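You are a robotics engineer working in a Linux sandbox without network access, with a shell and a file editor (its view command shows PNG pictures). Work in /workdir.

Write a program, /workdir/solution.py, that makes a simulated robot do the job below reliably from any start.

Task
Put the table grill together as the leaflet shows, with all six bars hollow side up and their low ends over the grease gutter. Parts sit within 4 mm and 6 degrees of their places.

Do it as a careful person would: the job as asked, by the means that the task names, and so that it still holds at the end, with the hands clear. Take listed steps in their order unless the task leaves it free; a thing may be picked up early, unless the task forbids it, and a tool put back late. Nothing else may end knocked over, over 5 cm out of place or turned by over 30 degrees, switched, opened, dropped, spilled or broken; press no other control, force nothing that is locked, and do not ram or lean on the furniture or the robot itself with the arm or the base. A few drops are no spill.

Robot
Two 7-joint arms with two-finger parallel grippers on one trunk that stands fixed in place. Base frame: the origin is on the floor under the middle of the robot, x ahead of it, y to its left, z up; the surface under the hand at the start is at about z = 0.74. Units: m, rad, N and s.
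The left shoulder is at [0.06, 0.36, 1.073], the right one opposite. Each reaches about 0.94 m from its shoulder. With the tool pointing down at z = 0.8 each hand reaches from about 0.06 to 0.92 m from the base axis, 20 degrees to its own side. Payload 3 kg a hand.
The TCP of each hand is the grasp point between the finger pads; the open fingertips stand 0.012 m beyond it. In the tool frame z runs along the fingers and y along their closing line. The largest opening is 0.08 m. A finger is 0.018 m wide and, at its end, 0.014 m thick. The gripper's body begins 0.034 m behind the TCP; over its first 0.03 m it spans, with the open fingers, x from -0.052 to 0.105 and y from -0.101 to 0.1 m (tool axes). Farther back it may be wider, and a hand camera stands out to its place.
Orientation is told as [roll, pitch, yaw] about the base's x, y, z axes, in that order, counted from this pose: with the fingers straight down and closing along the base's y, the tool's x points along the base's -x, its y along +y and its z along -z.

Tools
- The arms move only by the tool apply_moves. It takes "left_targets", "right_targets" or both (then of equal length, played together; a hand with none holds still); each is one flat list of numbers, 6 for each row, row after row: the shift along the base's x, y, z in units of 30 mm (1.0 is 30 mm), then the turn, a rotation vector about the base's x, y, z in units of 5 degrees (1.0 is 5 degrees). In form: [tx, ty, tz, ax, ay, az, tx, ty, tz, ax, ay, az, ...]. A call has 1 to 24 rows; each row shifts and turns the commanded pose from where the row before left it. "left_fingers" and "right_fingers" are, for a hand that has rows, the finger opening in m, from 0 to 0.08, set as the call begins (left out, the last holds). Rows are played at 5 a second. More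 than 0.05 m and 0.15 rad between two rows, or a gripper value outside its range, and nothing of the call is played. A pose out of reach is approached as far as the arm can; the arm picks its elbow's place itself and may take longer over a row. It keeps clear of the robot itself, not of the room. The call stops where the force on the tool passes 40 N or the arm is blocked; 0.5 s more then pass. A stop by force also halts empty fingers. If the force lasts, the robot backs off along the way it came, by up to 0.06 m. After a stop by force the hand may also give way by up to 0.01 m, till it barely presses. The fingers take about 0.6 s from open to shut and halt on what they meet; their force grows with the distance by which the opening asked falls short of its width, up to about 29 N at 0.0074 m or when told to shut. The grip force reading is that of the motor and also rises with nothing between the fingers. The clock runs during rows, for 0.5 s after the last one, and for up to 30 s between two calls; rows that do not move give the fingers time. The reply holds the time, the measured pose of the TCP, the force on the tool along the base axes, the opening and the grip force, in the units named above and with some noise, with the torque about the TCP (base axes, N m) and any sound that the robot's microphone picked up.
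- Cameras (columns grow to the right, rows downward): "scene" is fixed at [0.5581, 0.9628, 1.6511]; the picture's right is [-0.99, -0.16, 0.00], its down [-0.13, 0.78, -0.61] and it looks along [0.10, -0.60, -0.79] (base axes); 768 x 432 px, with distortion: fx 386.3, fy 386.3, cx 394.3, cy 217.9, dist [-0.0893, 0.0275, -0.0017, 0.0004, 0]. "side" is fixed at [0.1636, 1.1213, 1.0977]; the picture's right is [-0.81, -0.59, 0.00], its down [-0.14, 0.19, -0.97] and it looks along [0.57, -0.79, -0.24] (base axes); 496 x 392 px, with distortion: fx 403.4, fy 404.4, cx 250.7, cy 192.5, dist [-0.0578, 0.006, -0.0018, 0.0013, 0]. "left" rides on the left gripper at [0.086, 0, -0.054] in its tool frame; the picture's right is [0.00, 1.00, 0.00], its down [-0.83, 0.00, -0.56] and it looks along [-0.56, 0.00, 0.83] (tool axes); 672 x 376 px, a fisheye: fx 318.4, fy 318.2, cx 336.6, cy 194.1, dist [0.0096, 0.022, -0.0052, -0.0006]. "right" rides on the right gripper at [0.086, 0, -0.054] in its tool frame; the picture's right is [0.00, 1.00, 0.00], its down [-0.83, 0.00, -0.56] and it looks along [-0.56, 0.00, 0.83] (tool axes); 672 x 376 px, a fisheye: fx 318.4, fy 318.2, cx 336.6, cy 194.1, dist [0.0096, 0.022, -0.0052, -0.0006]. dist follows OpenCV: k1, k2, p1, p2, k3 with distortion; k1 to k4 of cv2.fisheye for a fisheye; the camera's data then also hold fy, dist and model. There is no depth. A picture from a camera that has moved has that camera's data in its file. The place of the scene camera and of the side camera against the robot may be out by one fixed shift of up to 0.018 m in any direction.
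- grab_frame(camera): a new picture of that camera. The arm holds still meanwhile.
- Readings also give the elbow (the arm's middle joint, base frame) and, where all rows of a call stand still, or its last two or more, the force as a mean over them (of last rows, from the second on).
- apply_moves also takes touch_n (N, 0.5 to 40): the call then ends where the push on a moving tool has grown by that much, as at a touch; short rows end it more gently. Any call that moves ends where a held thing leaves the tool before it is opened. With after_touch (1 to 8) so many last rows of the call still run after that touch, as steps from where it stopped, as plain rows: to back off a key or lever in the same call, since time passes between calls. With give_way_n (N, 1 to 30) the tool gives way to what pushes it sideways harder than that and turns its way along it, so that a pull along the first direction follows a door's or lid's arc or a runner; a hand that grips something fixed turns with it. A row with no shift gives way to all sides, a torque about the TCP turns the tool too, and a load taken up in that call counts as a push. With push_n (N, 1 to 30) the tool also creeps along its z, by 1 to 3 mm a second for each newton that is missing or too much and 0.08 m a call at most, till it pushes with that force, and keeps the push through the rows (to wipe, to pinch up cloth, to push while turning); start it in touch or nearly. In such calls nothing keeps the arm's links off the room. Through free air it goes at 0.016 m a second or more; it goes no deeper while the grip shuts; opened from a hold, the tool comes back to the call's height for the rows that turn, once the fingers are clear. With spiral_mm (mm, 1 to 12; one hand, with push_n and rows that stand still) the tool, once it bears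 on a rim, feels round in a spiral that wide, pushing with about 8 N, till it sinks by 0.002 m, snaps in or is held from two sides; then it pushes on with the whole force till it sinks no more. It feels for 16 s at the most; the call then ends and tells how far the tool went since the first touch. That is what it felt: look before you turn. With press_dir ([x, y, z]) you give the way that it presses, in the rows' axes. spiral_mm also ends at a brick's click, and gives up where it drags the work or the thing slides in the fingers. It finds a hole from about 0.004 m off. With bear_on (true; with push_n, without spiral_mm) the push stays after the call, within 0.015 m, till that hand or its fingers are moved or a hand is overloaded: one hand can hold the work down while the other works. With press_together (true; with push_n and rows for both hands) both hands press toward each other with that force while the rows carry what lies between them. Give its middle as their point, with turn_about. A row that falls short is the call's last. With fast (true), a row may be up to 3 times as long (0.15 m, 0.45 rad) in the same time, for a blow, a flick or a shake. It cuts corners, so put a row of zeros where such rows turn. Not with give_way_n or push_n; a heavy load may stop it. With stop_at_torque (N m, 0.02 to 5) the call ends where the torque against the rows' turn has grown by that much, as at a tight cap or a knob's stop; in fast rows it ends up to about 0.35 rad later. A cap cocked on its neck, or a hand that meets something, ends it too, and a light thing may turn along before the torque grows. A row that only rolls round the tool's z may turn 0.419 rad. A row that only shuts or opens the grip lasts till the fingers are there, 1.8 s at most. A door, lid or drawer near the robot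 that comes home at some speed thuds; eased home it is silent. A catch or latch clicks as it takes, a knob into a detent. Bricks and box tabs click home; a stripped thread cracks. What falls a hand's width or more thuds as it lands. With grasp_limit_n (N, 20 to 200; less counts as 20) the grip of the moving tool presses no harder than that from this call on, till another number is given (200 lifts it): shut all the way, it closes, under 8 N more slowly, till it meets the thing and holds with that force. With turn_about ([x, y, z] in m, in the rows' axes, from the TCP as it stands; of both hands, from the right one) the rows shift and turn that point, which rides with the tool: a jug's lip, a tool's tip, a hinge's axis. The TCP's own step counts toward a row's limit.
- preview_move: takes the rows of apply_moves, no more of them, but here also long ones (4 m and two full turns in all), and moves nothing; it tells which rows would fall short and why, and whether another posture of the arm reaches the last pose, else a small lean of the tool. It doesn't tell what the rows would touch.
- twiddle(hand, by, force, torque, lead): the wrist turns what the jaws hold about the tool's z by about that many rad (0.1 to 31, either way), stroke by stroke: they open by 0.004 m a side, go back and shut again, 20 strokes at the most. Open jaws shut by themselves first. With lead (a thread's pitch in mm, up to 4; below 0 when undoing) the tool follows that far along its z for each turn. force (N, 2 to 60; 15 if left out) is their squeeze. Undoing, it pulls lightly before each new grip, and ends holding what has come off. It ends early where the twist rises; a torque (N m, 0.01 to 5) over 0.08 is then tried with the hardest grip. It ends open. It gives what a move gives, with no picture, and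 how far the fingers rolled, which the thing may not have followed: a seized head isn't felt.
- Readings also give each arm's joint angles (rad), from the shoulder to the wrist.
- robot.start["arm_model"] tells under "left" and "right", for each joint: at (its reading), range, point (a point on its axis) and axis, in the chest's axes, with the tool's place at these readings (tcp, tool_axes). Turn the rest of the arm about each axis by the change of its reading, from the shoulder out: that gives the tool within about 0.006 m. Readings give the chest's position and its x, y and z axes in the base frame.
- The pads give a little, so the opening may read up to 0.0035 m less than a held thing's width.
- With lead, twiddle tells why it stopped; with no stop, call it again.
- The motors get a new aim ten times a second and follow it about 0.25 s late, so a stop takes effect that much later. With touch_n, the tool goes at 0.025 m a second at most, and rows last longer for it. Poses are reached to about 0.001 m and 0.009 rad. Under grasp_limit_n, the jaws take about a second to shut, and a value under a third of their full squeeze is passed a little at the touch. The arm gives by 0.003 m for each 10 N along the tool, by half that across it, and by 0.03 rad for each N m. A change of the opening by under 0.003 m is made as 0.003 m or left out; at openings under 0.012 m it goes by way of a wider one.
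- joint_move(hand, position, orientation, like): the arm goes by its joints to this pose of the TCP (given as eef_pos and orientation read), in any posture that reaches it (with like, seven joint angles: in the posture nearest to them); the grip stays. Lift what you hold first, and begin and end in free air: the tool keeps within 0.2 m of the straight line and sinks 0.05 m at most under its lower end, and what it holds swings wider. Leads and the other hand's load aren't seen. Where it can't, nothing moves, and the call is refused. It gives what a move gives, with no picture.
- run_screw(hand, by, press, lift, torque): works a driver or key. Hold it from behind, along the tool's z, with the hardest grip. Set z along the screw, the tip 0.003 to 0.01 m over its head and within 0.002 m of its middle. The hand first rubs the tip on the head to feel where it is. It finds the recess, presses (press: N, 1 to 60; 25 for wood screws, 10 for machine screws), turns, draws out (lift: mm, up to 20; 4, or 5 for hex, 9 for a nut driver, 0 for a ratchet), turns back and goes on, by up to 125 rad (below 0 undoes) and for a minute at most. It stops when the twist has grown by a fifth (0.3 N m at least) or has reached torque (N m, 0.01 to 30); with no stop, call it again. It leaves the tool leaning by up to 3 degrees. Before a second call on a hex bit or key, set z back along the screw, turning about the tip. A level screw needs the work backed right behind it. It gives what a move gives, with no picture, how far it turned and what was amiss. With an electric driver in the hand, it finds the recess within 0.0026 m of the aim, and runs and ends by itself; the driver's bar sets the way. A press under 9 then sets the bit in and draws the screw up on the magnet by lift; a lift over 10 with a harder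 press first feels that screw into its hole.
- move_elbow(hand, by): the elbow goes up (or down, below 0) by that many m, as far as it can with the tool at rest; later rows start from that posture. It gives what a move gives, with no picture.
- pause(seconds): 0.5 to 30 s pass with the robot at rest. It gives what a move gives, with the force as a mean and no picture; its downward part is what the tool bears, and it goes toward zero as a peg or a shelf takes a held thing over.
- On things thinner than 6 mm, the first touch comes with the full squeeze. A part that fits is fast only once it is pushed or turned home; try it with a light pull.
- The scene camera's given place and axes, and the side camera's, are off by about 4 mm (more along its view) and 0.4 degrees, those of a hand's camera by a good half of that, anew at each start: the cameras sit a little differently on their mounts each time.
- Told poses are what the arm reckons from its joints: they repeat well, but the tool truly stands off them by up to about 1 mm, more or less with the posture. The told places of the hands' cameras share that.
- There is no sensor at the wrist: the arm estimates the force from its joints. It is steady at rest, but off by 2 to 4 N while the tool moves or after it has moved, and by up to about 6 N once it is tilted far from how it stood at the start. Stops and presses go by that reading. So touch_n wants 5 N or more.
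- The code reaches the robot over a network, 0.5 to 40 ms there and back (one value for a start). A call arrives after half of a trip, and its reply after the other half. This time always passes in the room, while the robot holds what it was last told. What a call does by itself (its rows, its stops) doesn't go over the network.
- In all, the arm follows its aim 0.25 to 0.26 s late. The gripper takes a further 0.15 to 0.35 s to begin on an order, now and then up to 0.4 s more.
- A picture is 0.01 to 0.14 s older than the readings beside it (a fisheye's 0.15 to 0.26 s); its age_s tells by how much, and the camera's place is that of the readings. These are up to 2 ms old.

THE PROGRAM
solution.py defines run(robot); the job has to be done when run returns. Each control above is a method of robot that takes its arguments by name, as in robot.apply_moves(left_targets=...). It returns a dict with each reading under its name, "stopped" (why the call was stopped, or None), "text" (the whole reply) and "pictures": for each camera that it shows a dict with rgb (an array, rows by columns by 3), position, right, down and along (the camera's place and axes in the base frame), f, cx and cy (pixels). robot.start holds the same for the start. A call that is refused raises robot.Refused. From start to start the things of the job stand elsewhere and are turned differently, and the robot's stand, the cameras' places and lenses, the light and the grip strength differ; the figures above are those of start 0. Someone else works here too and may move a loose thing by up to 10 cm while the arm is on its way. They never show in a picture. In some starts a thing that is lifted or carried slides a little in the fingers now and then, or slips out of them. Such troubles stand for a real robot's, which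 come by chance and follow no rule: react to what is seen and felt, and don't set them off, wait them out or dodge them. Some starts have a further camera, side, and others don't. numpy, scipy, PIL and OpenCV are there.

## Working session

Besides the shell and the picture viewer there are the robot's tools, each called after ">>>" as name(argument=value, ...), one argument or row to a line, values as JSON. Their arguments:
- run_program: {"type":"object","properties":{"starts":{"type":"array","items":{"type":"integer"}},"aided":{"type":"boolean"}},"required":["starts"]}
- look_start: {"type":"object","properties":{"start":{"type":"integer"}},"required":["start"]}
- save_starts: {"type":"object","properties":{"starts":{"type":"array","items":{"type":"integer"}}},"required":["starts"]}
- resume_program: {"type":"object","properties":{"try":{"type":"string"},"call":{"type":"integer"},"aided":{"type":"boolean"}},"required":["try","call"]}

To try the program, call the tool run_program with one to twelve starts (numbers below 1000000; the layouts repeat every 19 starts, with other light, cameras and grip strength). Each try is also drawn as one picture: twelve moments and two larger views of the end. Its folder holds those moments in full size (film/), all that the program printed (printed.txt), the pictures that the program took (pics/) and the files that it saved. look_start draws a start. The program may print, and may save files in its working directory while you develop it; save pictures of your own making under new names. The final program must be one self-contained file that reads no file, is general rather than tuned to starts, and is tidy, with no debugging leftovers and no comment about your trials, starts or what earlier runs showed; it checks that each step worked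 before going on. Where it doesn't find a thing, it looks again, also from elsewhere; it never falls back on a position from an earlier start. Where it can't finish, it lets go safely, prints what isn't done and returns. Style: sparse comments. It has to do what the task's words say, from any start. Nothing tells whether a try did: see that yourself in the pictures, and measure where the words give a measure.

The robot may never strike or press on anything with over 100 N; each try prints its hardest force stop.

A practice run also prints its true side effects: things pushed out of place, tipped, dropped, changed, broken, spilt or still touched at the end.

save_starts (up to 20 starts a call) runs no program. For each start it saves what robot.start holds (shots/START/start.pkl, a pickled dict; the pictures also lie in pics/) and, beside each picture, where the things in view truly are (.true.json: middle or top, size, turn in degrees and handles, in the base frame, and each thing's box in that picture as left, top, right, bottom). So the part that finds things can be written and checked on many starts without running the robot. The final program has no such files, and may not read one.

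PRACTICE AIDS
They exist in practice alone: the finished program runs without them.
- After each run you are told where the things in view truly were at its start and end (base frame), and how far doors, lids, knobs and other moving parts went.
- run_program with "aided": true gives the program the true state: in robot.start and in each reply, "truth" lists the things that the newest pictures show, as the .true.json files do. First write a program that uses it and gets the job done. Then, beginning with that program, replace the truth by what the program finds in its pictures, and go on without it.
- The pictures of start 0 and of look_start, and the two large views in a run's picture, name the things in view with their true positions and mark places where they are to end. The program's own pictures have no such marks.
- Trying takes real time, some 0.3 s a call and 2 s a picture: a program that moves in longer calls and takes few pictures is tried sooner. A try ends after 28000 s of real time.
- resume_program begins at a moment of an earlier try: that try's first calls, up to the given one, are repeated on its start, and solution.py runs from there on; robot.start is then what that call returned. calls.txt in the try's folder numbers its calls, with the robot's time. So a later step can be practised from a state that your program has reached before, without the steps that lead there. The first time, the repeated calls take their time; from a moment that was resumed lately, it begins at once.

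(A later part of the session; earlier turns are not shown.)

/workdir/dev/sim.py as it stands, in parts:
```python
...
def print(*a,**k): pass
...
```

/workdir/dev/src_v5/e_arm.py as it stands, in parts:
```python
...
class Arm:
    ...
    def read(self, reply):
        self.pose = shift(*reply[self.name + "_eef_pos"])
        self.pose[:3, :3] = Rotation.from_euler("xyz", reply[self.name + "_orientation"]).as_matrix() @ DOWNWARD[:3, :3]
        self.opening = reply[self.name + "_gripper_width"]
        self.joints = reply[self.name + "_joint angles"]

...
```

```bash
cd /workdir; cat src/f_scene.py src/c_parts.py
```

```text
def hand_cloud(opening, slim=False):
    """Points on the hand's underside, in the tool frame. Slim fingers stand for ones that go into a narrow gap."""
    def patch(xs, ys, z):
        return [(x, y, z) for x in xs for y in ys]

    gap = opening / 2 / MM
    points = []
    for z, across in ((12, [7] if slim else [1, 7, 13]), (-12, [12 if slim else 19]), (-22, [18 if slim else 24])):
        points += patch((-8, 0, 8), [side * (gap + y) for y in across for side in (-1, 1)], z)
    points += patch(np.linspace(-24, 24, 7), np.linspace(-100, 100, 27), -34)
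    points += patch((-32, 32), np.linspace(-104, 104, 14), -42) + patch((-24, 0, 24), (-106, 106), -44)
    points += patch((-54,), np.linspace(-30, 30, 9), -50)
    points += patch(np.linspace(70, 110, 6), np.linspace(-20, 20, 6), -42)
    return np.array(points) * MM


class Relief:
    """The height of a set of shapes over the ground plane of their frame."""

    CELL = 0.002

    def __init__(self, items, ground=0.0):
        points = np.vstack([carry(pose, shape.cloud) for shape, pose in items])
        self.low = points[:, :2].min(0) - 4 * self.CELL
        cells = np.round((points[:, :2] - self.low) / self.CELL).astype(int)
        heights = np.full(cells.max(0) + 5, ground, np.float32)
        np.maximum.at(heights, tuple(cells.T), points[:, 2])
        self.heights = cv2.dilate(heights, np.ones((3, 3)))

    def depths(self, poses, cloud):
        points, last = carry(poses, cloud), np.array(self.heights.shape) - 1
        cells = np.clip(((points[..., :2] - self.low) / self.CELL + 0.5).astype(int), 0, last)
        return self.heights[cells[..., 0], cells[..., 1]] - points[..., 2]

    def overlap(self, poses, cloud):
        """How far the cloud would have to rise from each pose to come clear."""
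        return self.depths(poses, cloud).max(-1)


TIPS = DOWNWARD @ shift(z=-0.012)


class Kind:
    """A sort of part: the ways to hold it, and its places in the brazier's frame."""

    def __init__(self, name, shape, places, play, walls, lever, tips, gap, width, drop, hover, ends=()):
        self.name, self.shape, self.places, self.play = name, shape, places, play
        self.gap, self.width, self.drop, self.hover = gap * MM, width * MM, drop * MM, hover * MM
        self.hand, self.slim_hand = hand_cloud(self.gap), hand_cloud(self.gap, slim=True)
        half, self.top = shape.points.max(0)[[0, 2]]
        self.rim = box_cloud((shape.points.max(0) + 3 * MM) * (1, 1, 0), 0.006) + self.top * UP
        self.room = box_cloud((shape.points.max(0) + 12 * MM) * (1, 1, 0), 0.012) + 5 * MM * UP
        own = Relief([(shape, np.eye(4))], -1.0)
        options = [(shift(x * MM, 0, tips[0] * MM) @ turn(z=90 * DEG) @ TIPS, 3.0) for x in ends]
        for x, y, tip, tilt in itertools.product(np.arange(-0.084, 0.085, 0.012), walls, tips, range(-30, 31, 10)):
            grip = shift(x, y * MM, (tip + 0.1 * abs(tilt)) * MM) @ turn(y=tilt * DEG) @ TIPS
            if abs(x) < lever * MM and own.overlap(grip, self.hand[self.hand[:, 2] < -0.03]) < -3 * MM:
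                end_unseen, shallow = half + x > 0.078, tip > tips[0]
                options.append((grip, (1.25 * x / lever / MM) ** 2 + (tilt / 25) ** 2 + end_unseen + 2 * shallow))
        self.grips, self.costs = map(np.array, zip(*options))


class FlatKind(Kind):
    """A rail that has fallen over. It is held across its width, at a tooth that leaves room for a second hand."""

    def __init__(self):
        super().__init__("rail", FLAT_RAIL, [], None, (0,), lever=38, tips=[0], gap=54, width=42, drop=0, hover=0)
        at_tooth = np.abs(self.grips[:, 0, 3]) > 0.035
        self.grips, self.costs = self.grips[at_tooth], self.costs[at_tooth]
        self.slim_hand = self.hand - (0, 0, 4 * MM)


PAN_KIND = Kind("coal pan", PAN, [PAN_PLACE], spread(4, 4, 0.3, 0, 0, 2), (-53.5, 53.5),
                lever=62, tips=[13], gap=12, width=2.9, drop=5, hover=50)
RAIL_KIND = Kind("rail", RAIL, RAIL_PLACES, spread(3, 0.7, 0.3, 0.5, 0, 0.3), (0,),
                 lever=38, tips=[18, 23], gap=18, width=6, drop=2, hover=42)
GUTTER_KIND = Kind("gutter", GUTTER, [GUTTER_PLACE], spread(4, 1.5, 0.3, 0, 0, 0.7), (-12.5, 12.5),
                   lever=86, tips=[7], gap=11, width=2.9, drop=4, hover=25, ends=(-108.5, 108.5))
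BAR_KIND = Kind("bar", BAR, BAR_PLACES, spread(4, 0.3, 0.3, 0, 0, 0.1), (0,),
                lever=74, tips=[7.5], gap=27, width=23.5, drop=15, hover=25)
FLAT_KIND = FlatKind()
KINDS = [PAN_KIND, RAIL_KIND, FLAT_KIND, GUTTER_KIND, BAR_KIND]
HALF_TURNS = np.array([np.eye(4), turn(z=np.pi)])


def facing(goal, pose):
    """The goal, turned round if that brings it nearer to the pose. Each part looks the same both ways."""
    return goal @ HALF_TURNS[int(goal[:3, 0] @ pose[:3, 0] < 0)]


def close(pose, goal, mm, degrees):
    miss = to_vector(inv(facing(goal, pose)) @ pose)
    return np.linalg.norm(miss[:3]) < mm * MM and np.linalg.norm(miss[3:]) < degrees * DEG


def on_table(pose):
    return shift(*pose[:2, 3], TABLE_Z) @ turn(z=np.arctan2(pose[1, 0], pose[0, 0]))


def resting(pose):
    """Where a fallen rail ends up when it is slid off what it leans on."""
    return pose if abs(pose[2, 1]) < 0.1 else on_table(pose)


def either_way(shape, guess, views, doubt, blockers):
    return max((Fit(shape, guess @ half, views, doubt, blockers) for half in HALF_TURNS), key=lambda fit: fit.merit)


class Thing:
    """Something that lies on the table, or in its seat on a carrier: a stand, the brazier or a hand."""

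    def __init__(self, name, shape, kind=None, seat=None, carrier=None):
        self.name, self.shape, self.kind, self.seat, self.carrier = name, shape, kind, seat, carrier
        self.place, self.lost, self.askew, self.corrections = None, seat is None, False, 0
        self.failed_grips, self.missed_at = [], []

    @property
    def pose(self):
        return self.seat if self.carrier is None else self.carrier.pose @ self.seat

    @property
    def held(self):
        return isinstance(self.carrier, Arm)

    @property
    def flat(self):
        return self.kind is FLAT_KIND

    @property
    def settled(self):
        """The pose of a loose thing, which stands level on the table unless it has fallen over."""
        return self.pose if self.flat else on_table(self.pose)

    @property
    def doubt(self):
        return spread(4, 4, 8, 8, 2, 1.5) if self.flat else spread(4, 4, 0.7, 0, 0, 1.5)

    def become(self, kind):
        self.kind, self.shape = kind, kind.shape

    def sits(self, mm, degrees):
        return self.place is not None and close(self.seat, self.kind.places[self.place], mm, degrees)

    def put(self, pose, carrier=None):
        self.seat, self.carrier = pose if carrier is None else inv(carrier.pose) @ pose, carrier


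class Berth:
    """Where a part is to go: a seat on the table or on a carrier, which may be one of its kind's places."""

    def __init__(self, seat, carrier=None, place=None):
        self.seat, self.carrier, self.place = seat, carrier, place

    pose = Thing.pose


class Scene:
    """What is known of the things on the table."""

    def __init__(self):
        self.front = None
        self.brazier = Thing("brazier", BRAZIER)
        self.stands = [Thing("bar stand", BAR_STAND), Thing("rail stand", RAIL_STAND)]
        self.parts = [Thing("coal pan", PAN, PAN_KIND)]
        self.parts += [Thing("rail", RAIL, RAIL_KIND, seat, self.stands[1]) for seat in RAIL_SEATS]
        self.parts += [Thing("gutter", GUTTER, GUTTER_KIND)]
        self.parts += [Thing("bar", BAR, BAR_KIND, seat, self.stands[0]) for seat in BAR_SEATS]
        self.things = [self.brazier] + self.stands + self.parts
        self.berths = {kind: [Berth(part.seat, part.carrier) for part in self.todo(kind) if part.carrier]
                       + [Berth(seat, self.brazier, i) for i, seat in enumerate(kind.places)] for kind in KINDS}

    def todo(self, kind=None):
        return [part for part in self.parts if part.place is None and kind in (None, part.kind)]

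    def next_kind(self):
        return min((part.kind for part in self.todo()), key=KINDS.index)

    def held(self):
        return [part for part in self.parts if part.held]

    def astray(self):
        """The placed parts that are off and can still be got at."""
        placed = [part for part in self.parts if part.place is not None]
        return [part for part in placed if part.kind is placed[-1].kind and part.corrections < 5
                and not part.sits(2.0 + 0.4 * part.corrections, 3)]

    def free_places(self, kind):
        return sorted(set(range(len(kind.places))) - {part.place for part in self.parts if part.kind is kind})

    def riders(self, carrier):
        return [part for part in self.parts if part.carrier is carrier and not part.lost]

    def whole(self, thing, without=()):
        """The shape of a thing with what it carries."""
        riders = [(part.shape, part.seat) for part in self.riders(thing) if part not in without]
        return joined([(thing.shape, np.eye(4))] + riders)

    def blockers(self, *seen):
        """Shapes and poses of what is known to stand round the things that are looked at."""
        return [(thing.shape, thing.pose) for thing in self.things if not thing.held
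                and not any(other and (other.lost or other in seen) for other in (thing, thing.carrier))]

    def neighbours(self, part):
        return sum(np.linalg.norm((other.pose - part.pose)[:3, 3]) < 0.045 for other in self.parts) - 1

    def loose(self):
        """The things that stay behind when the brazier is moved."""
        return self.stands + [part for part in self.parts if part.carrier in [None] + self.stands]

    def relief(self, things):
        return Relief([(thing.shape, thing.pose) for thing in things], TABLE_Z)

    def inside_edge(self, points):
        return (points[..., 0] - self.front[0] - self.front[1] * points[..., 1]).min(-1)

    def search(self, thing, plan):
        """Where the pictures seem to show a lost thing, the best guess first."""
        shape, others = self.whole(thing), self.blockers(thing)
        taken = others and Relief(others, TABLE_Z)

        def free(pose):
            points = carry(pose, shape.points)
            inside = self.inside_edge(points[:, None])
            return -0.12 < inside.min() and inside.max() < 0.52 and not (
                taken and np.mean(taken.depths(pose, shape.points) > 0.006) > 0.15)

        if thing.flat:
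            poses = plan.candidates(shape, shift(z=TABLE_Z + 0.012), 3, free)
            berths = [Berth(pose @ shift(0.036 * notches)) for pose in poses for notches in range(-2, 3)]
        else:
            berths = [Berth(pose) for pose in plan.candidates(shape, shift(z=TABLE_Z), 10, free)]
        berths += [berth for berth in self.berths.get(thing.kind, [])
                   if not any(other is thing.shape and close(pose, berth.pose, 15, 180) for other, pose in others)]
        found = []
        for berth in berths:
            points = carry(berth.pose, shape.points[::5])
            shown = {view: view.sees(points, others).mean() for view in plan.views}
            view = max(shown, key=lambda view: shown[view] - np.linalg.norm(view.eye - berth.pose[:3, 3]))
            if shown[view] > max(0.3, 0 if berth.carrier else 0.7 * view.sees(points).mean()):
                fit = either_way(shape, berth.pose, [view], thing.doubt, others)
                found.append((fit.merit, berth if berth.carrier else Berth(fit.pose)))
        return [berth for merit, berth in sorted(found, key=lambda item: -item[0]) if merit > 0.9]
def brazier_shape(length=118.0, width=83.0, wall=4.0, foot=21.0, floor=24.0, front=62.0, rear=80.0, top=98.0,
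                  slot_y=60.0, slot=4.0, front_seat=74.0, rear_seat=82.0, hook_x=75.0, hook_w=7.0,
                  hook_z=58.0, hook_y=119.0, lip=67.0):
    """x along the rails, y from the hooks to the rear wall, z up from the table."""
    s = Sketch()
    inner = length - wall
    s.solid((-length, -width, foot), (length, width, floor))
    s.block((-inner, -width, foot), (inner, wall - width, front))
    s.block((-inner, width - wall, foot), (inner, width, rear))
    steps = [(-width, top), (-slot_y - slot, front_seat), (-slot_y + slot, top),
             (slot_y - slot, rear_seat), (slot_y + slot, top), (width, top)]
    spans = [(a, b, z) for (a, z), (b, _) in zip(steps, steps[1:])]
    outline = [(-width, foot), (width, foot)] + [p for a, b, z in spans[::-1] for p in ((b, z), (a, z))]
    s.ring(inner, width - wall, floor, 1, 1)
    for side in (-1, 1):
        lo, hi = sorted((side * inner, side * length))
        s.prism(outline, 0, lo, hi)
        for a, b, z in spans:
            s.solid((lo, a, foot), (hi, b, z))
        x = side * hook_x
        s.block((x - hook_w, 3 - hook_y, hook_z - 4), (x + hook_w, -width, hook_z))
        s.block((x - hook_w, -hook_y, hook_z - 4), (x + hook_w, 3 - hook_y, lip))
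        s.solid((side * 138, -45, 52), (side * 154, 45, 68))
        for y in (-62, 62):
            s.solid((side * 90, y - 8, 0), (side * 106, y + 8, foot))
    return s.shape(dark=True)


def tray_shape(length, width, height, corner, wall=2.2, floor=5.5):
    """The floor is given as high as the rounding at the walls' foot makes it look."""
    s = Sketch()
    s.solid((-length, -width, 0), (length, width, floor))
    for side in (-1, 1):
        s.solid((-length, side * width, 0), (length, side * (width - wall), height))
        s.solid((side * length, -width, 0), (side * (length - wall), width, height))
    s.ring(length, width, 0, -1, -1, 0, corner)
    s.ring(length, width, height, 1, -1, 0, corner)
    s.ring(length - wall, width - wall, height, 1, 1, -1, corner - wall)
    s.ring(length - 4.1, width - 4.1, floor, 1, 1, 1, corner - 4.1)
    return s.shape(1.6)


def rail_shape(length=128.0, half=3.0, top=42.0, depth=9.0, ear=12.0, body=113.0, foot=109.0):
    s = Sketch()
    notches = [p for x in np.arange(90, -91, -36) for p in ((x + depth, top), (x, top - depth), (x - depth, top))]
    end = [(foot, 0), (body, 7), (body, ear), (length, ear), (length, top)]
    s.prism(end + notches + [(-x, z) for x, z in end[::-1]], 1, -half, half)
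    s.solid((-foot, -half, 0), (foot, half, ear))
    s.solid((-length, -half, ear), (length, half, top - depth))
    for x in np.arange(-108, 109, 36):
        s.solid((x - 9, -half, top - depth), (x + 9, half, top))
    return s.shape(3.0)


def bar_shape(length=95.0, edge=12.0, rim=3.3):
    """x along the bar, z up from the keel of the V."""
    s = Sketch()
    section = [(0, 0), (edge, edge), (edge, edge + rim), (0, rim), (-edge, edge + rim), (-edge, edge)]
    s.prism(section, 0, -length, length)
    leg, sheet = edge * 2 ** 0.5, rim / 2 ** 0.5
    s.solid((-length, 0, 0), (length, leg, sheet), turn(x=45 * DEG))
    s.solid((-length, 0, 0), (length, sheet, leg), turn(x=45 * DEG))
    for side in (-1, 1):
        s.solid((-length, side * (edge - 0.3), edge), (length, side * edge, edge + rim))
    return s.shape(2.5, dark=True)


def rail_stand_shape():
    s = Sketch()
    s.block((-95, -50, 0), (95, 50, 10))
    for x, y, side in itertools.product((-75, 75), (-25, 25), (-1, 1)):
        s.block((x - 12, y + side * 3.5, 10), (x + 12, y + side * 15.5, 24))
    return s.shape()


def bar_stand_shape():
    s = Sketch()
    s.solid((-70, -120, 0), (70, 120, 8))
    for x in (-60, 60):
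        s.solid((x - 6, -120, 8), (x + 6, 120, 20))
        for y in range(-120, 121, 40):
            s.solid((x - 6, max(y - 12, -120), 20), (x + 6, min(y + 12, 120), 28))
    return Shape(s.boxes)


def hand_shape(opening):
    s = Sketch()
    gap = opening / 2 / MM
    for side in (-1, 1):
        s.solid((-9, side * gap, -6), (9, side * (gap + 14), 11))
        s.solid((-9, side * (gap + 8), -14), (9, side * (gap + 19), -6))
        s.solid((-10, side * (gap + 12), -24), (10, side * (gap + 24), -14))
        s.solid((-11, side * (gap + 4), -34), (11, side * (gap + 27), -24))
    s.solid((-28, -101, -130), (28, 101, -34))
    return Shape(s.boxes)


def fingertip_edges(opening):
    """Points, directions and the way out of the dark pad, in the tool frame, of the fingertips' edges in view."""
    lines = [((9, 2, 8.85), (9, 7.7, 8.85), (0, 0, 1)), ((9, 9.2, -4.7), (9, 9.2, 7.3), (0, 1, 0)),
             ((9, 14.1, -4.7), (9, 14.1, 7.3), (0, 0, 0)), ((9, 3, -6.2), (9, 7.7, -6.2), (0, 0, 0)),
             ((-8.4, 2, -6.2), (-8.4, 7.2, -6.2), (-1, 0, 0)), ((-6.4, 8.2, -6.2), (7, 8.2, -6.2), (0, 1, 0))]
    one = np.array(lines) * MM
    one[:, :2, 1] += opening / 2
    start, end, outward = np.vstack([one, one * (1, -1, 1)]).swapaxes(0, 1)
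    points = np.linspace(start, end, 8, axis=1).reshape(-1, 3)
    return points, np.repeat(unit(end - start), 8, axis=0), np.repeat(unit(outward), 8, axis=0)


BRAZIER = brazier_shape()
PAN = tray_shape(101.7, 54.7, 26.9, 6.0)
GUTTER = tray_shape(109.7, 13.7, 18.8, 4.1)
RAIL = rail_shape()
LYING = shift(0, -0.021, 0.003) @ turn(x=-90 * DEG)
FLAT_RAIL = joined([(RAIL, LYING)])
BAR = bar_shape()
RAIL_STAND = rail_stand_shape()
BAR_STAND = bar_stand_shape()
RAIL_SEATS = [shift(0, y, 0.010) for y in (-0.025, 0.025)]
BAR_SEATS = [shift(0, y, 0.021) for y in np.linspace(-0.1, 0.1, 6)]

# The places in the brazier's frame, as the leaflet shows them.
PAN_PLACE = shift(0, 0, 0.024)
RAIL_PLACES = [shift(0, 0.060, 0.070), shift(0, -0.060, 0.062)]
GUTTER_PLACE = shift(0, -0.0995, 0.058)
BAR_PLACES = [shift(x, -0.012, 0.0984) @ turn(x=np.arctan2(8, 120)) @ turn(z=90 * DEG)
              for x in np.linspace(-0.09, 0.09, 6)]
```

```bash
cd /workdir; ls runs | wc -l; ls runs | sed 's/_.*//' | uniq -c | tail -40 | tr '\n' ' '; echo; grep -n -A14 "^pick.*gutter" runs/063_start356/trace.txt 2>/dev/null | head -40; ls runs/063_start356 runs/050*/ | head -40
```

```text
239
      1 024       1 025       1 026       2 027      12 028       2 029       1 030       1 031       4 032      12 033       4 034      12 035       1 036      12 037      12 038       4 039       8 040       6 041      12 042       2 043       6 044       2 045       1 046       1 047       1 048       3 049      12 050       1 051       1 052       2 053      12 054       1 055       1 056       1 057       3 058       1 059       6 060       8 061      12 062      12 063 
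runs/050_start316/:
calls.txt
film
film.png
pics
printed.txt
solution.py

runs/050_start317/:
calls.txt
film
film.png
pics
printed.txt
solution.py

runs/050_start318/:
calls.txt
film
film.png
pics
printed.txt
solution.py

runs/050_start319/:
calls.txt
film
film.png
pics
printed.txt
solution.py

runs/050_start320/:
calls.txt
film
film.png
pics
printed.txt
solution.py
```

```bash
cd /workdir; cat src/e_arm.py src/g_plan.py
```

```text
class Trouble(Exception):
    """A step did not work out, and can be tried again."""


class Stuck(Exception):
    """There is no way to go on."""


CAMERA = np.array([0.086, 0, -0.054])
SIGHT = np.array([-np.sin(27 * DEG), 0, np.cos(27 * DEG)])


class Arm:
    SPAN = 0.708
    TWIST = 150 * DEG
    CLEAR_Z = TABLE_Z + 0.18

    def __init__(self, robot, name):
        self.robot, self.name = robot, name
        self.side = 1 if name == "left" else -1
        self.shoulder = np.array(robot.start["chest position"]) + robot.start["arm_model"][name]["point"][1]
        self.home = shift(0.42, self.side * 0.56, 1.06) @ DOWNWARD
        self.read(robot.start)
        self.aim, self.easy_posture = self.pose, list(self.joints)
        picture = robot.start["pictures"][name]
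        axes = Rotation.from_matrix(np.array([picture["right"], picture["down"], picture["along"]]).T)
        self.mount = inv(self.pose) @ from_vector(np.r_[picture["position"], axes.as_rotvec()])

    def read(self, reply):
        self.pose = shift(*reply[self.name + "_eef_pos"])
        self.pose[:3, :3] = Rotation.from_euler("xyz", reply[self.name + "_orientation"]).as_matrix() @ DOWNWARD[:3, :3]
        self.opening = reply[self.name + "_gripper_width"]
        self.joints = reply[self.name + "_joint angles"]

    def look(self):
        return View(self.robot.grab_frame(camera=self.name)["pictures"][self.name], self.pose, self.opening, self.mount)

    def slack(self, poses):
        """How much nearer than the arm's full stretch these tool poses are."""
        axis = poses[..., :3, 2]
        back = self.shoulder - poses[..., :3, 3] + 0.2069 * axis
        along = (back * axis).sum(-1)
        aside = np.linalg.norm(back - along[..., None] * axis, axis=-1)
        return self.SPAN - np.hypot(along, aside - 0.088)

    def heading(self, poses):
        """The tool's yaw, unwound to the wrist's range, and its distance from that range's middle."""
        out = poses[..., :2, 3] - self.shoulder[:2]
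        middle = np.arctan2(out[..., 1], out[..., 0]) - self.side * 45 * DEG
        twist = wrap(np.arctan2(-poses[..., 1, 0] - poses[..., 0, 1], poses[..., 1, 1] - poses[..., 0, 0]) - middle)
        return middle + twist, np.abs(twist)

    def reaches(self, pose, stretch=0.0):
        return self.slack(pose) > -stretch and self.heading(pose)[1] < self.TWIST + 20 * stretch

    def drawn_in(self, pose):
        """The pose, moved towards the shoulder as far as it takes to reach it."""
        inward = unit(self.shoulder[:2] - pose[:2, 3])
        while self.slack(pose) < -0.004:
            pose = shift(*0.004 * inward) @ pose
        return pose

    def between(self, a, b, step):
        ends = []
        for pose in (a, b):
            yaw = self.heading(pose)[0]
            ends.append(np.r_[pose[:3, 3], yaw, to_vector(turn(z=-yaw) @ pose @ DOWNWARD)[3:]])
        change = ends[1] - ends[0]
        count = int(max(np.linalg.norm(change[:3]) / step, np.linalg.norm(change[3:]) / min(3 * step, 0.12))) + 1
        return [shift(*v[:3]) @ turn(z=v[3]) @ turn(*v[4:]) @ DOWNWARD for v in np.linspace(*ends, count + 1)[1:]]

    def play(self, poses, opening=None, touch=None):
        """Runs through the poses and comes to rest. Tells whether nothing stopped the arm."""
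        rows, last = [], self.aim
        for pose in poses:
            move, spin = pose[:3, 3] - last[:3, 3], to_vector(pose @ inv(last))[3:]
            count = int(max(np.linalg.norm(move) / 0.048, np.linalg.norm(spin) / 0.14)) + 1
            rows += [np.r_[move / 0.03, spin / (5 * DEG)] / count] * count
            last = pose
        rows += [np.zeros(6)] * 2
        options = {} if touch is None else {"touch_n": touch}
        if opening is not None:
            options[self.name + "_fingers"] = float(opening)
        for i in range(0, len(rows), 24):
            reply = self.robot.apply_moves(**{self.name + "_targets": np.ravel(rows[i:i + 24]).tolist()}, **options)
            self.read(reply)
            if reply["stopped"]:
                self.aim = self.pose
                return False
        miss = to_vector(inv(last) @ self.pose)
        self.aim = last @ from_vector(miss * (0.3 if np.abs(miss[:3]).max() < 3 * MM else 1.0))
        return True

    def slide(self, pose, opening=None, touch=None, step=0.01):
        return self.play(self.between(self.aim, pose, step), opening, touch)

    def follow(self, corners, step):
        return self.play(sum((self.between(a, b, step) for a, b in zip([self.aim] + corners, corners)), []))

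    def fingers(self, opening):
        self.play([self.aim] * 2, opening)

    def travel(self, pose, opening=None):
        """Goes to a pose by way of the free air over the table's things."""
        corners = [self.aim] + [shift(z=max(self.CLEAR_Z - T[2, 3], 0)) @ T for T in (self.aim, pose)]
        path = self.between(*corners[:2], 0.02) + self.between(*corners[1:], 0.04)
        if not self.play([self.drawn_in(T) for T in path], opening):
            raise Trouble(f"the {self.name} arm was stopped on its way")
        if pose[2, 3] < self.CLEAR_Z and not self.feel_to(pose):
            raise Trouble(f"the {self.name} hand met something")

    def unwind(self):
        """Goes back to an easy posture if the upper arm has turned far round."""
        if max(abs(self.joints[0]), abs(self.joints[2])) > 1.8:
            self.travel(self.home)
            self.read(self.robot.joint_move(hand=self.name, position=self.home[:3, 3].tolist(),
                                            orientation=[0.0, 0.0, 0.0], like=self.easy_posture))
            self.aim = self.pose

    def feel_to(self, pose, within=2 * MM):
        """A guarded straight move. One stop may be noise in the force reading, so it tries twice."""
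        return any(self.slide(pose, touch=7.0) or np.linalg.norm((self.pose - pose)[:3, 3]) < within for _ in range(2))

    def overlook(self, point, tool, opening=None, distance=0.28):
        """Takes a picture of a point from above, with about the yaw of a given tool pose."""
        for tilt in (15, 5, -5, -15):
            pose = turn(z=self.heading(tool)[0]) @ turn(y=tilt * DEG) @ DOWNWARD
            pose = shift(*point - carry(pose, CAMERA + distance * SIGHT)) @ pose
            pose[2, 3] = max(pose[2, 3], self.CLEAR_Z)
            if self.slack(pose) > -0.02:
                break
        self.travel(pose, opening)
        return self.look()
def outline(x, y, z, centre=(0, 0)):
    return box_cloud(np.array([x, y, 0]) * MM, 0.012) + np.array([*centre, z]) * MM


FOOTPRINT = np.vstack([outline(124, 89, 5), outline(160, 51, 46), outline(115, 20, 48, (0, -105))])
FEET = outline(106, 70, 0)
PINCHES = [shift(x * MM, y * MM, z * MM) @ turn(z=yaw * DEG) @ turn(x=lean * DEG) @ DOWNWARD for lean in (0, -14, 14)
           for x, y, z, yaw in [(0, -81, 57, 0), (-35, -81, 57, 0), (35, -81, 57, 0), (0, 81, 72, 0),
                                (-116, 0, 90, 90), (116, 0, 90, 90)]]
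DIP = turn(x=50 * DEG) @ turn(z=-90 * DEG) @ TIPS @ shift(0.009)
DIP_OPENING = 0.04
# Where fingertips go into a tray, to pull it along -y.
DIPS = {GUTTER_KIND: [shift(x, 0, 0.007) for x in np.linspace(-0.03, 0.03, 5)],
        PAN_KIND: [shift(0, -0.03, 0.012), turn(z=90 * DEG) @ shift(0, -0.077, 0.012)]}
PRESS_OPENING = 0.012
PRESSES = np.array([shift(x, 0, FLAT_KIND.top) @ turn(z=yaw * DEG) @ turn(y=tilt * DEG) @ TIPS
                    @ shift(np.sign(tilt) * 0.009) for x in np.arange(-0.108, 0.11, 0.036)
                    for yaw in range(0, 360, 30) for tilt in (0, -15, 15, 30, 45)])


@functools.lru_cache(None)
def built_up(kind, without=None):
    """The brazier's relief with the parts up to this kind in their places."""
    return Relief([(BRAZIER, np.eye(4))] + [(k.shape, place) for k in KINDS[:KINDS.index(kind) + 1]
                                            for i, place in enumerate(k.places) if (k, i) != (kind, without)])


@functools.lru_cache(None)
def placings(kind, place):
    """Tool poses for a place, in the brazier's frame, and the cost of having to let go above it."""
    tools = kind.places[place] @ HALF_TURNS[:, None] @ kind.grips
    rise = built_up(kind, place).overlap(tools, kind.hand)
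    return tools, np.where(rise < kind.drop, np.clip(rise + 2 * MM, 0, None) * 100, np.inf)


def strain(arm, tools):
    """A cost that grows near the arm's limits and is infinite beyond them."""
    slack, twist = arm.slack(tools), arm.heading(tools)[1]
    cost = np.clip(1 - slack / 0.02, 0, 1) ** 2 + 0.2 * (twist / arm.TWIST) ** 2
    return np.where((slack > 0) & (twist < arm.TWIST), cost, np.inf)


class Planner:
    """Chooses arms and grips, and where the brazier has to stand for them."""

    BLOCKED = 100.0
    DRAG = 3.0
    CLEARING = 4.0
    OVERHUNG = 6.0

    def __init__(self, scene, arms):
        self.scene, self.arms = scene, arms
        self.gutter = next((part for part in scene.todo(GUTTER_KIND) if part.carrier is None), None)
        self.reliefs = {}

    def around(self, part):
        if part not in self.reliefs:
            later = KINDS[KINDS.index(part.kind):] + [None]
            self.reliefs[part] = self.scene.relief([t for t in self.scene.loose() if t is not part and t.kind in later])
        return self.reliefs[part]

    def pick_costs(self, kind, pose, around, brazier):
        """Costs by arm, half turn and grip."""
        tools = pose @ HALF_TURNS[:, None] @ kind.grips
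        costs = np.array([strain(arm, tools) for arm in self.arms])
        near = np.isfinite(costs).any(0)
        overlap = np.zeros(near.shape)
        overlap[near] = np.maximum(around.overlap(tools[near], kind.slim_hand),
                                   built_up(kind, 0).overlap(inv(brazier) @ tools[near], kind.slim_hand))
        overhung = built_up(kind, 0).overlap(inv(brazier) @ pose, kind.rim) > 0
        return np.where(overlap < -1 * MM, costs + self.OVERHUNG * overhung, np.inf)

    def way_out(self, part):
        """The shortest level shift that takes a part out from under whatever overhangs it."""
        around = self.scene.relief([thing for thing in self.scene.things if thing is not part])
        shifts = np.array([shift(far * np.cos(way), far * np.sin(way))
                           for far in np.arange(0, 0.08, 0.01) for way in np.arange(16) * np.pi / 8])
        return shifts[np.argmax(around.overlap(shifts @ part.pose, part.kind.rim) < 0.01)]

    def shunned(self, part, grips):
        """Costs by arm, half turn and grip for being like a grip that has failed on the part."""
        costs = np.zeros((2, 2, len(grips)))
        for arm, failed in part.failed_grips:
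            apart = (HALF_TURNS[:, None] @ grips - failed)[..., :3, :] * (1, 1, 1, 25)
            costs[self.arms.index(arm)] += 2 * np.exp(-(apart ** 2).sum((2, 3)))
        return costs

    def place_costs(self, kind, place, brazier):
        tools, costs = placings(kind, place)
        return np.array([strain(arm, brazier @ tools) + costs + kind.costs for arm in self.arms])

    def pairing(self, kind, brazier):
        """Pairs the parts of a kind with its free places: a list of (cost, part, place)."""
        parts, places = self.scene.todo(kind), self.scene.free_places(kind)
        picks = [self.pick_costs(kind, part.pose, self.around(part), brazier).min(1) for part in parts]
        puts = [self.place_costs(kind, place, brazier).min(1) for place in places]
        table = np.reshape([min((a + b).min(), self.BLOCKED) for a in picks for b in puts], (len(parts), len(places)))
        return [(table[i, j], parts[i], places[j]) for i, j in zip(*linear_sum_assignment(table))]

    def drag(self, goal):
        """The best (cost, arm, grip) for sliding the brazier to the goal."""
        brazier = self.scene.brazier.pose
        way = unit(inv(brazier)[:2, :2] @ (goal - brazier)[:2, 3])
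        options = [(np.inf, None, None)]
        for arm, grip in itertools.product(self.arms, self.pinches):
            lever = abs(grip[0, 3] * way[1] - grip[1, 3] * way[0])
            cost = strain(arm, np.array([brazier, goal]) @ grip).max() + (lever / 0.07) ** 2 + 50 * (1 + grip[2, 2])
            options.append((cost, arm, grip))
        return min(options, key=lambda option: option[0])

    def pinches(self):
        scene = self.scene
        riders = scene.riders(scene.brazier)
        grips = PINCHES + [part.seat @ shift(x, 0, 0.032) @ DOWNWARD for part in riders
                           if part.kind is RAIL_KIND and part.place is not None for x in np.arange(-0.09, 0.1, 0.018)]
        grips = np.array([grip @ half for grip in grips for half in HALF_TURNS])
        relief = scene.relief(scene.loose() + [scene.brazier] + riders)
        return grips[relief.overlap(scene.brazier.pose @ grips, hand_cloud(0.016, slim=True)) < 0]

    def runs_into(self, relief, goal):
        """Whether the brazier would meet something on its way. It may move off from what is close to it."""
        start = self.scene.brazier.pose
        near = relief.overlap(np.linspace(start, goal, int(np.linalg.norm(goal - start) / 0.01) + 2), FOOTPRINT) > 0
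        return near[3 * near[0]:].any()

    def clearing(self):
        """The cost of setting the gutter aside."""
        picks = self.pick_costs(GUTTER_KIND, self.gutter.pose, self.around(self.gutter), self.scene.brazier.pose)
        return self.CLEARING if np.isfinite(picks).any() else np.inf

    def judge(self, goal, in_the_way):
        """The cost of the rest of the job with the brazier at the goal, and whether the gutter must be set aside."""
        total, clear = 0.0, False
        for rank, kind in enumerate(kind for kind in KINDS if kind.places):
            costs = [cost for cost, _, _ in self.pairing(kind, goal)]
            if kind is GUTTER_KIND and self.gutter:
                if goal is not self.scene.brazier.pose:
                    overshot = shift(*0.012 * unit((self.gutter.pose - goal)[:2, 3])) @ goal
                    costs = [max(costs[0], self.pairing(kind, overshot)[0][0])]
                aside = min(self.place_costs(kind, 0, goal).min(), self.BLOCKED) + self.clearing
                clear = in_the_way or aside < costs[0]
                costs = [aside] if clear else costs
            total += sum(cost * (1 if cost < self.BLOCKED else 7 ** (3 - rank)) for cost in costs)
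        return total, clear

    def stations(self):
        """Places for the brazier, the best first: (cost, pose, whether the gutter must be set aside)."""
        scene, here = self.scene, self.scene.brazier.pose
        fixed = scene.relief([thing for thing in scene.loose() if thing is not self.gutter])
        gutter = self.gutter and scene.relief([self.gutter])
        cost, clear = self.judge(here, False)
        found = [(cost, here, clear)]
        for dx, dy in itertools.product(np.arange(-0.28, 0.09, 0.02), np.arange(-0.16, 0.17, 0.02)):
            goal, length = shift(dx, dy) @ here, np.hypot(dx, dy)
            if length < 0.03 or not 0.03 < scene.inside_edge(carry(goal, FEET)) < 0.23 or self.runs_into(fixed, goal):
                continue
            effort = self.DRAG + 5 * length + self.drag(goal)[0]
            if effort < cost:
                rest, clear = self.judge(goal, gutter and self.runs_into(gutter, goal))
                found.append((effort + rest, goal, clear))
        return sorted([station for station in found if station[0] < np.inf], key=lambda station: station[0])

    def transfer(self, part, pick_costs, place_costs):
        """The best (cost, arm, grip in the part's frame, half turn at the place)."""
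        total = pick_costs[:, :, None] + place_costs[:, None]
        arm, before, after, grip = np.unravel_index(total.argmin(), total.shape)
        return total.min(), self.arms[arm], HALF_TURNS[before] @ part.kind.grips[grip], HALF_TURNS[before ^ after]

    def next_step(self):
        """The next arm, part, grip and berth, or None if no part can be done from here."""
        scene, brazier = self.scene, self.scene.brazier.pose
        kind = scene.next_kind()
        if kind is FLAT_KIND:
            return self.lift_flat(scene.todo(kind)[0])
        pairs = [pair for pair in self.pairing(kind, brazier) if pair[0] < self.BLOCKED]
        if not pairs:
            return None
        _, part, place = min(pairs, key=lambda pair: (scene.neighbours(pair[1]), pair[0]))
        picks = self.pick_costs(kind, part.pose, self.around(part), brazier) + self.shunned(part, kind.grips)
        _, arm, grip, half = self.transfer(part, picks, self.place_costs(kind, place, brazier))
        return arm, part, grip, Berth(kind.places[place] @ half, scene.brazier, place)

    def rail_arm(self):
        return min(self.arms, key=lambda arm: np.linalg.norm(arm.shoulder - self.scene.stands[1].pose[:3, 3]))

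    def lift_costs(self, rail, pose):
        """Costs by half turn and grip of lifting a fallen rail from a pose."""
        costs = self.pick_costs(FLAT_KIND, pose, self.around(rail), self.scene.brazier.pose)
        return (costs + FLAT_KIND.costs + self.shunned(rail, FLAT_KIND.grips))[self.arms.index(self.rail_arm())]

    def lift_flat(self, rail):
        costs = self.lift_costs(rail, rail.pose)
        half, grip = np.unravel_index(costs.argmin(), costs.shape)
        return costs.min() < np.inf and (self.rail_arm(), rail, HALF_TURNS[half] @ FLAT_KIND.grips[grip], None)

    def rail_grip(self, arm):
        """The grip with which an arm best sets a rail in the brazier, and the berth for it."""
        brazier, places = self.scene.brazier, self.scene.free_places(RAIL_KIND)
        costs = np.array([self.place_costs(RAIL_KIND, place, brazier.pose)[self.arms.index(arm)] for place in places])
        i, half, grip = np.unravel_index(costs.argmin(), costs.shape)
        return RAIL_KIND.grips[grip], Berth(RAIL_PLACES[places[i]] @ HALF_TURNS[half], brazier, places[i])

    def destination(self, arm, part, goal):
        """The goal for a held part if the arm reaches it, else another free place, if there is one."""
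        scene, kind = self.scene, part.kind
        others = [Berth(kind.places[place] @ half, scene.brazier, place)
                  for place in scene.free_places(kind) for half in HALF_TURNS if kind is scene.next_kind()]
        around = scene.relief([thing for thing in scene.things if thing is not part])
        for berth in [] if part.askew else [goal] + others:
            tool = berth.pose @ inv(part.seat)
            if arm.reaches(tool, 5 * MM) and around.overlap(tool, kind.slim_hand) < kind.drop + 3 * MM:
                return berth
        return None

    def touch(self, bar):
        """An arm, and a tool pose in the bar's frame with the fingertips on its edges."""
        options = []
        for x, tilt, half in itertools.product(np.linspace(-0.04, 0.04, 5), range(-30, 31, 10), HALF_TURNS):
            touch = half @ shift(x, 0, BAR_KIND.top) @ turn(y=tilt * DEG) @ TIPS @ shift(np.sign(tilt) * 0.009)
            awkward = (x / 0.04) ** 2 + (tilt / 15) ** 2
            options += [(strain(arm, bar.pose @ touch) + awkward, arm, touch) for arm in self.arms]
        return min(options, key=lambda option: option[0])[1:]

    def regrip(self, tray, goal):
        """An arm, a shallow grip on a tray that is near its goal, and the tool's pose to come down at."""
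        scene, kind = self.scene, tray.kind
        grips = shift(z=kind.top - 0.008 - carry(kind.grips, np.array([[0, 0, 0.012]]))[..., 2].min()) @ kind.grips
        both = HALF_TURNS[:, None] @ grips
        starts, ends = tray.pose @ both, goal @ both
        aside = ((ends - starts)[..., :3, 3] * starts[..., :3, 1]).sum(-1, keepdims=True)
        starts[..., :3, 3] += np.clip(aside, -3 * MM, 3 * MM) * starts[..., :3, 1]
        around = scene.relief([thing for thing in scene.things if thing is not tray])
        overlap = np.maximum(around.overlap(starts, kind.hand), around.overlap(ends, kind.hand))
        costs = np.array([strain(arm, starts) for arm in self.arms]) + self.shunned(tray, grips)
        costs += kind.costs + 500 * np.clip(overlap + 4 * MM, 0, None)
        arm, half, grip = np.unravel_index(costs.argmin(), costs.shape)
        return self.arms[arm], both[half, grip], starts[half, grip]

    def stranded(self, goal):
        """The loose parts that cannot be taken from where they lie, with the brazier at the goal."""
        parts = [pan for cost, pan, _ in self.pairing(PAN_KIND, goal) if cost >= self.BLOCKED and not pan.carrier]
        if self.scene.next_kind() is FLAT_KIND:
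            parts += [rail for rail in self.scene.todo(FLAT_KIND) if not self.lift_flat(rail)]
        return parts + [self.gutter] if self.gutter and self.clearing == np.inf else parts

    def draw_out(self, tray):
        """An arm, a leaning pose with its fingertips in the tray, and the shift that brings it within reach."""
        scene, kind = self.scene, tray.kind
        around, hand = scene.relief([thing for thing in scene.things if thing is not tray]), hand_cloud(DIP_OPENING)
        options = [(np.inf, None)]
        for half, spot, far in itertools.product(HALF_TURNS, DIPS[kind], (0.03, 0.045, 0.06, 0.075, 0.1)):
            way, dip = shift(*-far * (tray.pose @ half @ spot)[:3, 1]), half @ spot @ DIP
            track = np.linspace(tray.pose, way @ tray.pose, 4)
            end, tools = track[-1], track @ dip
            if (scene.inside_edge(carry(end, kind.rim)) < 0.017 or around.overlap(end, kind.room) > 0
                    or around.overlap(tools, hand).max() > -2 * MM):
                continue
            after = self.pick_costs(kind, end, self.around(tray), scene.brazier.pose) + kind.costs
            cost = after.min() + 6 * np.isinf(after).mean() + 30 * abs(inv(spot)[0, 3]) + 10 * far
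            options += [(cost + strain(arm, tools).max(), (arm, dip, way)) for arm in self.arms]
        return min(options, key=lambda option: option[0])[1]

    def slide_out(self, rail):
        """An arm, a pose with its fingertips on a fallen rail, and the shift to where the rail can be lifted."""
        scene, start, arm = self.scene, rail.pose, self.rail_arm()
        around, hand = scene.relief([thing for thing in scene.things if thing is not rail]), hand_cloud(PRESS_OPENING)
        presses = PRESSES[(around.overlap(start @ PRESSES, hand) < -2 * MM) & (strain(arm, start @ PRESSES) < np.inf)]
        hemmed = (around.depths(start, FLAT_KIND.rim) > 0).sum()
        options = [(np.inf, None)]
        for along, across in itertools.product(np.arange(-0.24, 0.25, 0.02), np.arange(-0.075, 0.08, 0.015)):
            far, way = np.hypot(along, across), shift(*on_table(start)[:2, :2] @ (along, across))
            track = np.linspace(start, way @ start, int(far / 0.025) + 2)
            if (not len(presses) or scene.inside_edge(track[-1, None, :3, 3]) < 0.05
                    or (around.depths(track, FLAT_KIND.rim) > 0).sum(1).max() > hemmed):
                continue
            short = shift(*way[:2, 3] * (1 - 0.01 / max(far, 0.01)))
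            after = max(self.lift_costs(rail, move @ resting(start)).min() for move in (way, short))
            if after < np.inf:
                tools = track[:, None] @ presses
                costs = strain(arm, tools).max(0) + 5 * (1 + presses[:, 2, 2]) + 20 * np.abs(presses[:, 0, 3])
                costs[around.overlap(tools, hand).max(0) > -2 * MM] = np.inf
                options.append((after + 20 * far + costs.min(), (arm, presses[costs.argmin()], way)))
        return min(options, key=lambda option: option[0])[1]

    def set_aside(self, goal):
        """Arm, grip and a free spot for the gutter, from which it can be hung once the brazier is at the goal."""
        scene, gutter, here = self.scene, self.gutter, self.scene.brazier.pose
        others = [(thing.shape, thing.pose) for thing in scene.loose() if thing is not gutter]
        around = Relief(others, TABLE_Z)
        taken = Relief(others + [(BRAZIER, pose) for pose in (here, (here + goal) / 2, goal)], TABLE_Z)
        picks = self.pick_costs(GUTTER_KIND, gutter.pose, around, here)
        hangs = self.place_costs(GUTTER_KIND, 0, goal)
        span = [thing.pose[1, 3] for thing in scene.things]
        options = [(np.inf, None)]
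        for x, y, yaw in itertools.product(np.arange(0.036, 0.26, 0.02), np.arange(min(span), max(span), 0.03),
                                           (0, 45, 90, 135)):
            spot = shift(x + scene.front[0] + scene.front[1] * y, y, TABLE_Z) @ turn(z=yaw * DEG)
            margin = scene.inside_edge(carry(spot, GUTTER.points))
            if margin < 0.02 or taken.overlap(spot, GUTTER_KIND.room) > 0:
                continue
            puts = self.pick_costs(GUTTER_KIND, spot, around, here) + GUTTER_KIND.costs
            cost, arm, grip, half = self.transfer(gutter, picks, puts)
            overshot = shift(*0.02 * unit((spot - goal)[:2, 3])) @ goal
            cost += self.transfer(gutter, self.pick_costs(GUTTER_KIND, spot, around, overshot), hangs)[0]
            cost += 2 * np.linalg.norm((spot - gutter.pose)[:2, 3]) + 0.02 / margin
            options.append((cost, (arm, grip, spot @ half)))
        return min(options, key=lambda option: option[0])[1]
```

```bash
cd /workdir; cat > dev/t66.py <<'E'
import glob,re,collections,numpy as np
rows=[]
for f in sorted(glob.glob('/workdir/runs/*/trace.txt')):
    step=None;k=0
    L=open(f).read().split('\n')
    for i,l in enumerate(L):
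        if l and not l.startswith(' '): step=l.split(' call')[0][:30];k=0
        m=re.match(r'\s+fit (\S+) v (\[.*?\]) d (.*) sup (\S+) n (\d+) m (\S+)',l)
        if m and m[1].endswith('+') and not step.startswith(('find','survey')):
            s,mm=float(m[4]),float(m[6])
            rows.append((m[1],step.split()[0],k,s,mm-s,int(m[5]),f.split('/')[-2],m[2],m[3],L[i+1][:50] if L[i+1].startswith('!!') else ''));k+=1
by=collections.defaultdict(list)
for r in rows:
    if r[3]>=0.65: by[r[0],r[1]].append(r)
for k,v in sorted(by.items()):
    e=np.array([r[4] for r in v]);print(k,len(v),np.percentile(e,[0,2,10,50]).round(2))
print()
for r in rows:
    if r[3]>=0.55 and r[4]<0.45 and r[0] not in('rail+',): print(r[0],r[1],r[2],'sup %.2f ends %.2f n %d'%r[3:6],*r[6:])
E
python3 dev/t66.py
```

```text
('brazier+', 'adjust') 6 [0.83 0.83 0.85 0.94]
('brazier+', 'drag') 192 [0.65 0.79 0.87 0.93]
('brazier+', 'draw_out') 5 [0.91 0.91 0.91 0.91]
('brazier+', 'inspect') 519 [0.78 0.84 0.88 0.93]
('brazier+', 'nudge') 9 [0.86 0.87 0.89 0.93]
('brazier+', 'place') 1473 [0.5  0.72 0.83 0.92]
('flat+', 'draw_out') 12 [0.56 0.6  0.76 0.91]
('flat+', 'pick') 10 [0.77 0.78 0.8  0.84]
('gutter+', 'drag') 37 [0.54 0.54 0.58 0.85]
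('gutter+', 'draw_out') 10 [0.6  0.61 0.63 0.98]
('gutter+', 'pick') 171 [0.48 0.57 0.73 0.92]
('pan+', 'drag') 4 [0.99 0.99 0.99 0.99]
('pan+', 'draw_out') 1 [0.83 0.83 0.83 0.83]
('pan+', 'pick') 145 [0.5  0.71 0.82 0.96]
('pan+', 'place') 11 [0.8  0.8  0.81 0.86]
('rail+', 'pick') 2 [0.37 0.37 0.37 0.39]

gutter+ pick 1 sup 0.60 ends 0.19 n 160 041_start172 [14] [-1.  -9.4  0.9] [ 0.  -0.  -0.2] !! Trouble the gutter is no longer where it was
gutter+ pick 0 sup 0.59 ends 0.01 n 178 053_start320 [47] [-0.  11.5  0.4] [-0.  -0.   0.4] !! Trouble the gutter is no longer where it was
```

```bash
cd /workdir; sed -i "s/fit (\\\\S+) v/fit (.+?) v/" dev/t66.py; python3 dev/t66.py | cut -c1-170
```

```text
('bar stand+', 'drag') 20 [0.69 0.7  0.72 0.93]
('bar stand+', 'draw_out') 3 [0.96 0.96 0.96 0.97]
('bar stand+', 'pick') 530 [0.69 0.85 0.94 0.99]
('bar stand+', 'place') 9 [0.92 0.93 0.95 0.99]
('brazier+', 'adjust') 6 [0.83 0.83 0.85 0.94]
('brazier+', 'drag') 192 [0.65 0.79 0.87 0.93]
('brazier+', 'draw_out') 5 [0.91 0.91 0.91 0.91]
('brazier+', 'inspect') 519 [0.78 0.84 0.88 0.93]
('brazier+', 'nudge') 9 [0.86 0.87 0.89 0.93]
('brazier+', 'place') 1473 [0.5  0.72 0.83 0.92]
('flat+', 'draw_out') 12 [0.56 0.6  0.76 0.91]
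('flat+', 'pick') 10 [0.77 0.78 0.8  0.84]
('gutter+', 'drag') 37 [0.54 0.54 0.58 0.85]
('gutter+', 'draw_out') 10 [0.6  0.61 0.63 0.98]
('gutter+', 'pick') 171 [0.48 0.57 0.73 0.92]
('pan+', 'drag') 4 [0.99 0.99 0.99 0.99]
('pan+', 'draw_out') 1 [0.83 0.83 0.83 0.83]
('pan+', 'pick') 145 [0.5  0.71 0.82 0.96]
('pan+', 'place') 11 [0.8  0.8  0.81 0.86]
('rail stand+', 'drag') 10 [0.78 0.8  0.87 0.9 ]
('rail stand+', 'draw_out') 9 [0.83 0.84 0.86 0.9 ]
('rail stand+', 'pick') 332 [0.42 0.64 0.8  0.91]
('rail stand+', 'place') 15 [0.73 0.74 0.77 0.84]
('rail+', 'pick') 2 [0.37 0.37 0.37 0.39]

gutter+ pick 1 sup 0.60 ends 0.19 n 160 041_start172 [14] [-1.  -9.4  0.9] [ 0.  -0.  -0.2] !! Trouble the gutter is no longer where it was
gutter+ pick 0 sup 0.59 ends 0.01 n 178 053_start320 [47] [-0.  11.5  0.4] [-0.  -0.   0.4] !! Trouble the gutter is no longer where it was
rail stand+ pick 1 sup 0.67 ends 0.42 n 198 060_start163 [25] [ 0.6 -0.7 -0.3] [ 0.  0. -0.] 
```

```bash
cd /workdir; for r in 037 038 042 050 054 062 063; do echo "== $r"; cat runs/${r}_*/printed.txt | grep -v "^real" | sort | uniq -c | sort -rn | head -12 | cut -c1-140; done; python3 - <<'E'
import glob,re,collections,numpy as np
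by=collections.defaultdict(list)
for f in sorted(glob.glob('/workdir/runs/*/trace.txt')):
    step=None
    for l in open(f).read().split('\n'):
        if l and not l.startswith(' '): step=l.split()[0]
        m=re.match(r'\s+fit (.+?) v (\[.*?\]) d (.*) sup (\S+) n (\d+) m (\S+)',l)
        if m and not m[1].endswith('+') and step in('inspect','pick') and float(m[4])>0.65: by[m[1],step].append(float(m[6])-float(m[4]))
for k,v in sorted(by.items()): print(k,len(v),np.percentile(v,[0,1,3,10,50]).round(2))
E
```

```text
== 037
     12 The grill is put together.
      1 Trying again: the rail has left the fingers.
      1 Trying again: the gutter is no longer where it was.
      1 Trying again: the gutter has left the fingers.
      1 Trying again: the coal pan has left the fingers.
      1 Trying again: the brazier is no longer where it was.
== 038
      9 The grill is put together.
      8 Trying again: the fingers did not get hold of the bar.
      8 Trying again: the bar is no longer where it was.
      2 Not in place: 1 x rail, 1 x gutter, 6 x bar
      1 Trying again: the rail has left the fingers.
      1 Trying again: the left arm was stopped on its way.
      1 Trying again: the gutter is no longer where it was.
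      1 Trying again: the coal pan is no longer where it was.
      1 Trying again: the brazier is no longer where it was.
      1 Trying again: the bar did not go home.
      1 Stopping: too many steps went wrong.
      1 Stopping: the rail could not be found.
== 042
     12 The grill is put together.
      4 Trying again: the gutter has left the fingers.
      1 Trying again: the left arm was stopped on its way.
      1 Trying again: the coal pan is no longer where it was.
      1 Trying again: the bar did not go home.
== 050
     11 The grill is put together.
      3 Trying again: the gutter did not go home.
      2 Trying again: the gutter has left the fingers.
      1 Trying again: the right arm was stopped on its way.
      1 Trying again: the gutter is no longer where it was.
      1 Trying again: the fingers did not get hold of the bar.
      1 Stopping: the gutter could not be found.
      1 Not in place: 1 x gutter, 6 x bar
== 054
     10 The grill is put together.
      4 Trying again: the gutter is no longer where it was.
      2 Trying again: the left arm was stopped on its way.
      2 Trying again: the coal pan is no longer where it was.
      2 Trying again: the brazier is no longer where it was.
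      1 Trying again: the rail has left the fingers.
      1 Trying again: the coal pan has left the fingers.
      1 Stopping: the rail could not be found.
      1 Stopping: no arm can take a coal pan to its place.
      1 Not in place: 1 x rail, 1 x gutter, 6 x bar
      1 Not in place: 1 x coal pan, 2 x rail, 1 x gutter, 6 x bar
== 062
     12 The grill is put together.
      2 Trying again: the rail has left the fingers.
      2 Trying again: the gutter is no longer where it was.
      1 Trying again: the coal pan is no longer where it was.
== 063
     11 The grill is put together.
      4 Trying again: the left arm was stopped on its way.
      3 Trying again: the gutter has left the fingers.
      2 Trying again: the rail has left the fingers.
      2 Trying again: the coal pan has left the fingers.
      1 Trying again: the rail is no longer where it was.
      1 Trying again: the brazier is no longer where it was.
      1 Stopping: the gutter could not be found.
      1 Not in place: 1 x gutter, 6 x bar
('bar', 'inspect') 1107 [0.51 0.64 0.75 0.85 0.97]
('bar', 'pick') 265 [0.9  0.92 0.92 0.96 0.99]
('gutter', 'inspect') 94 [0.5  0.5  0.5  0.5  0.79]
('pan', 'inspect') 59 [0.86 0.89 0.92 0.97 0.99]
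('rail', 'inspect') 155 [0.75 0.77 0.83 0.87 0.93]
('rail', 'pick') 166 [0.27 0.3  0.35 0.88 0.93]
```

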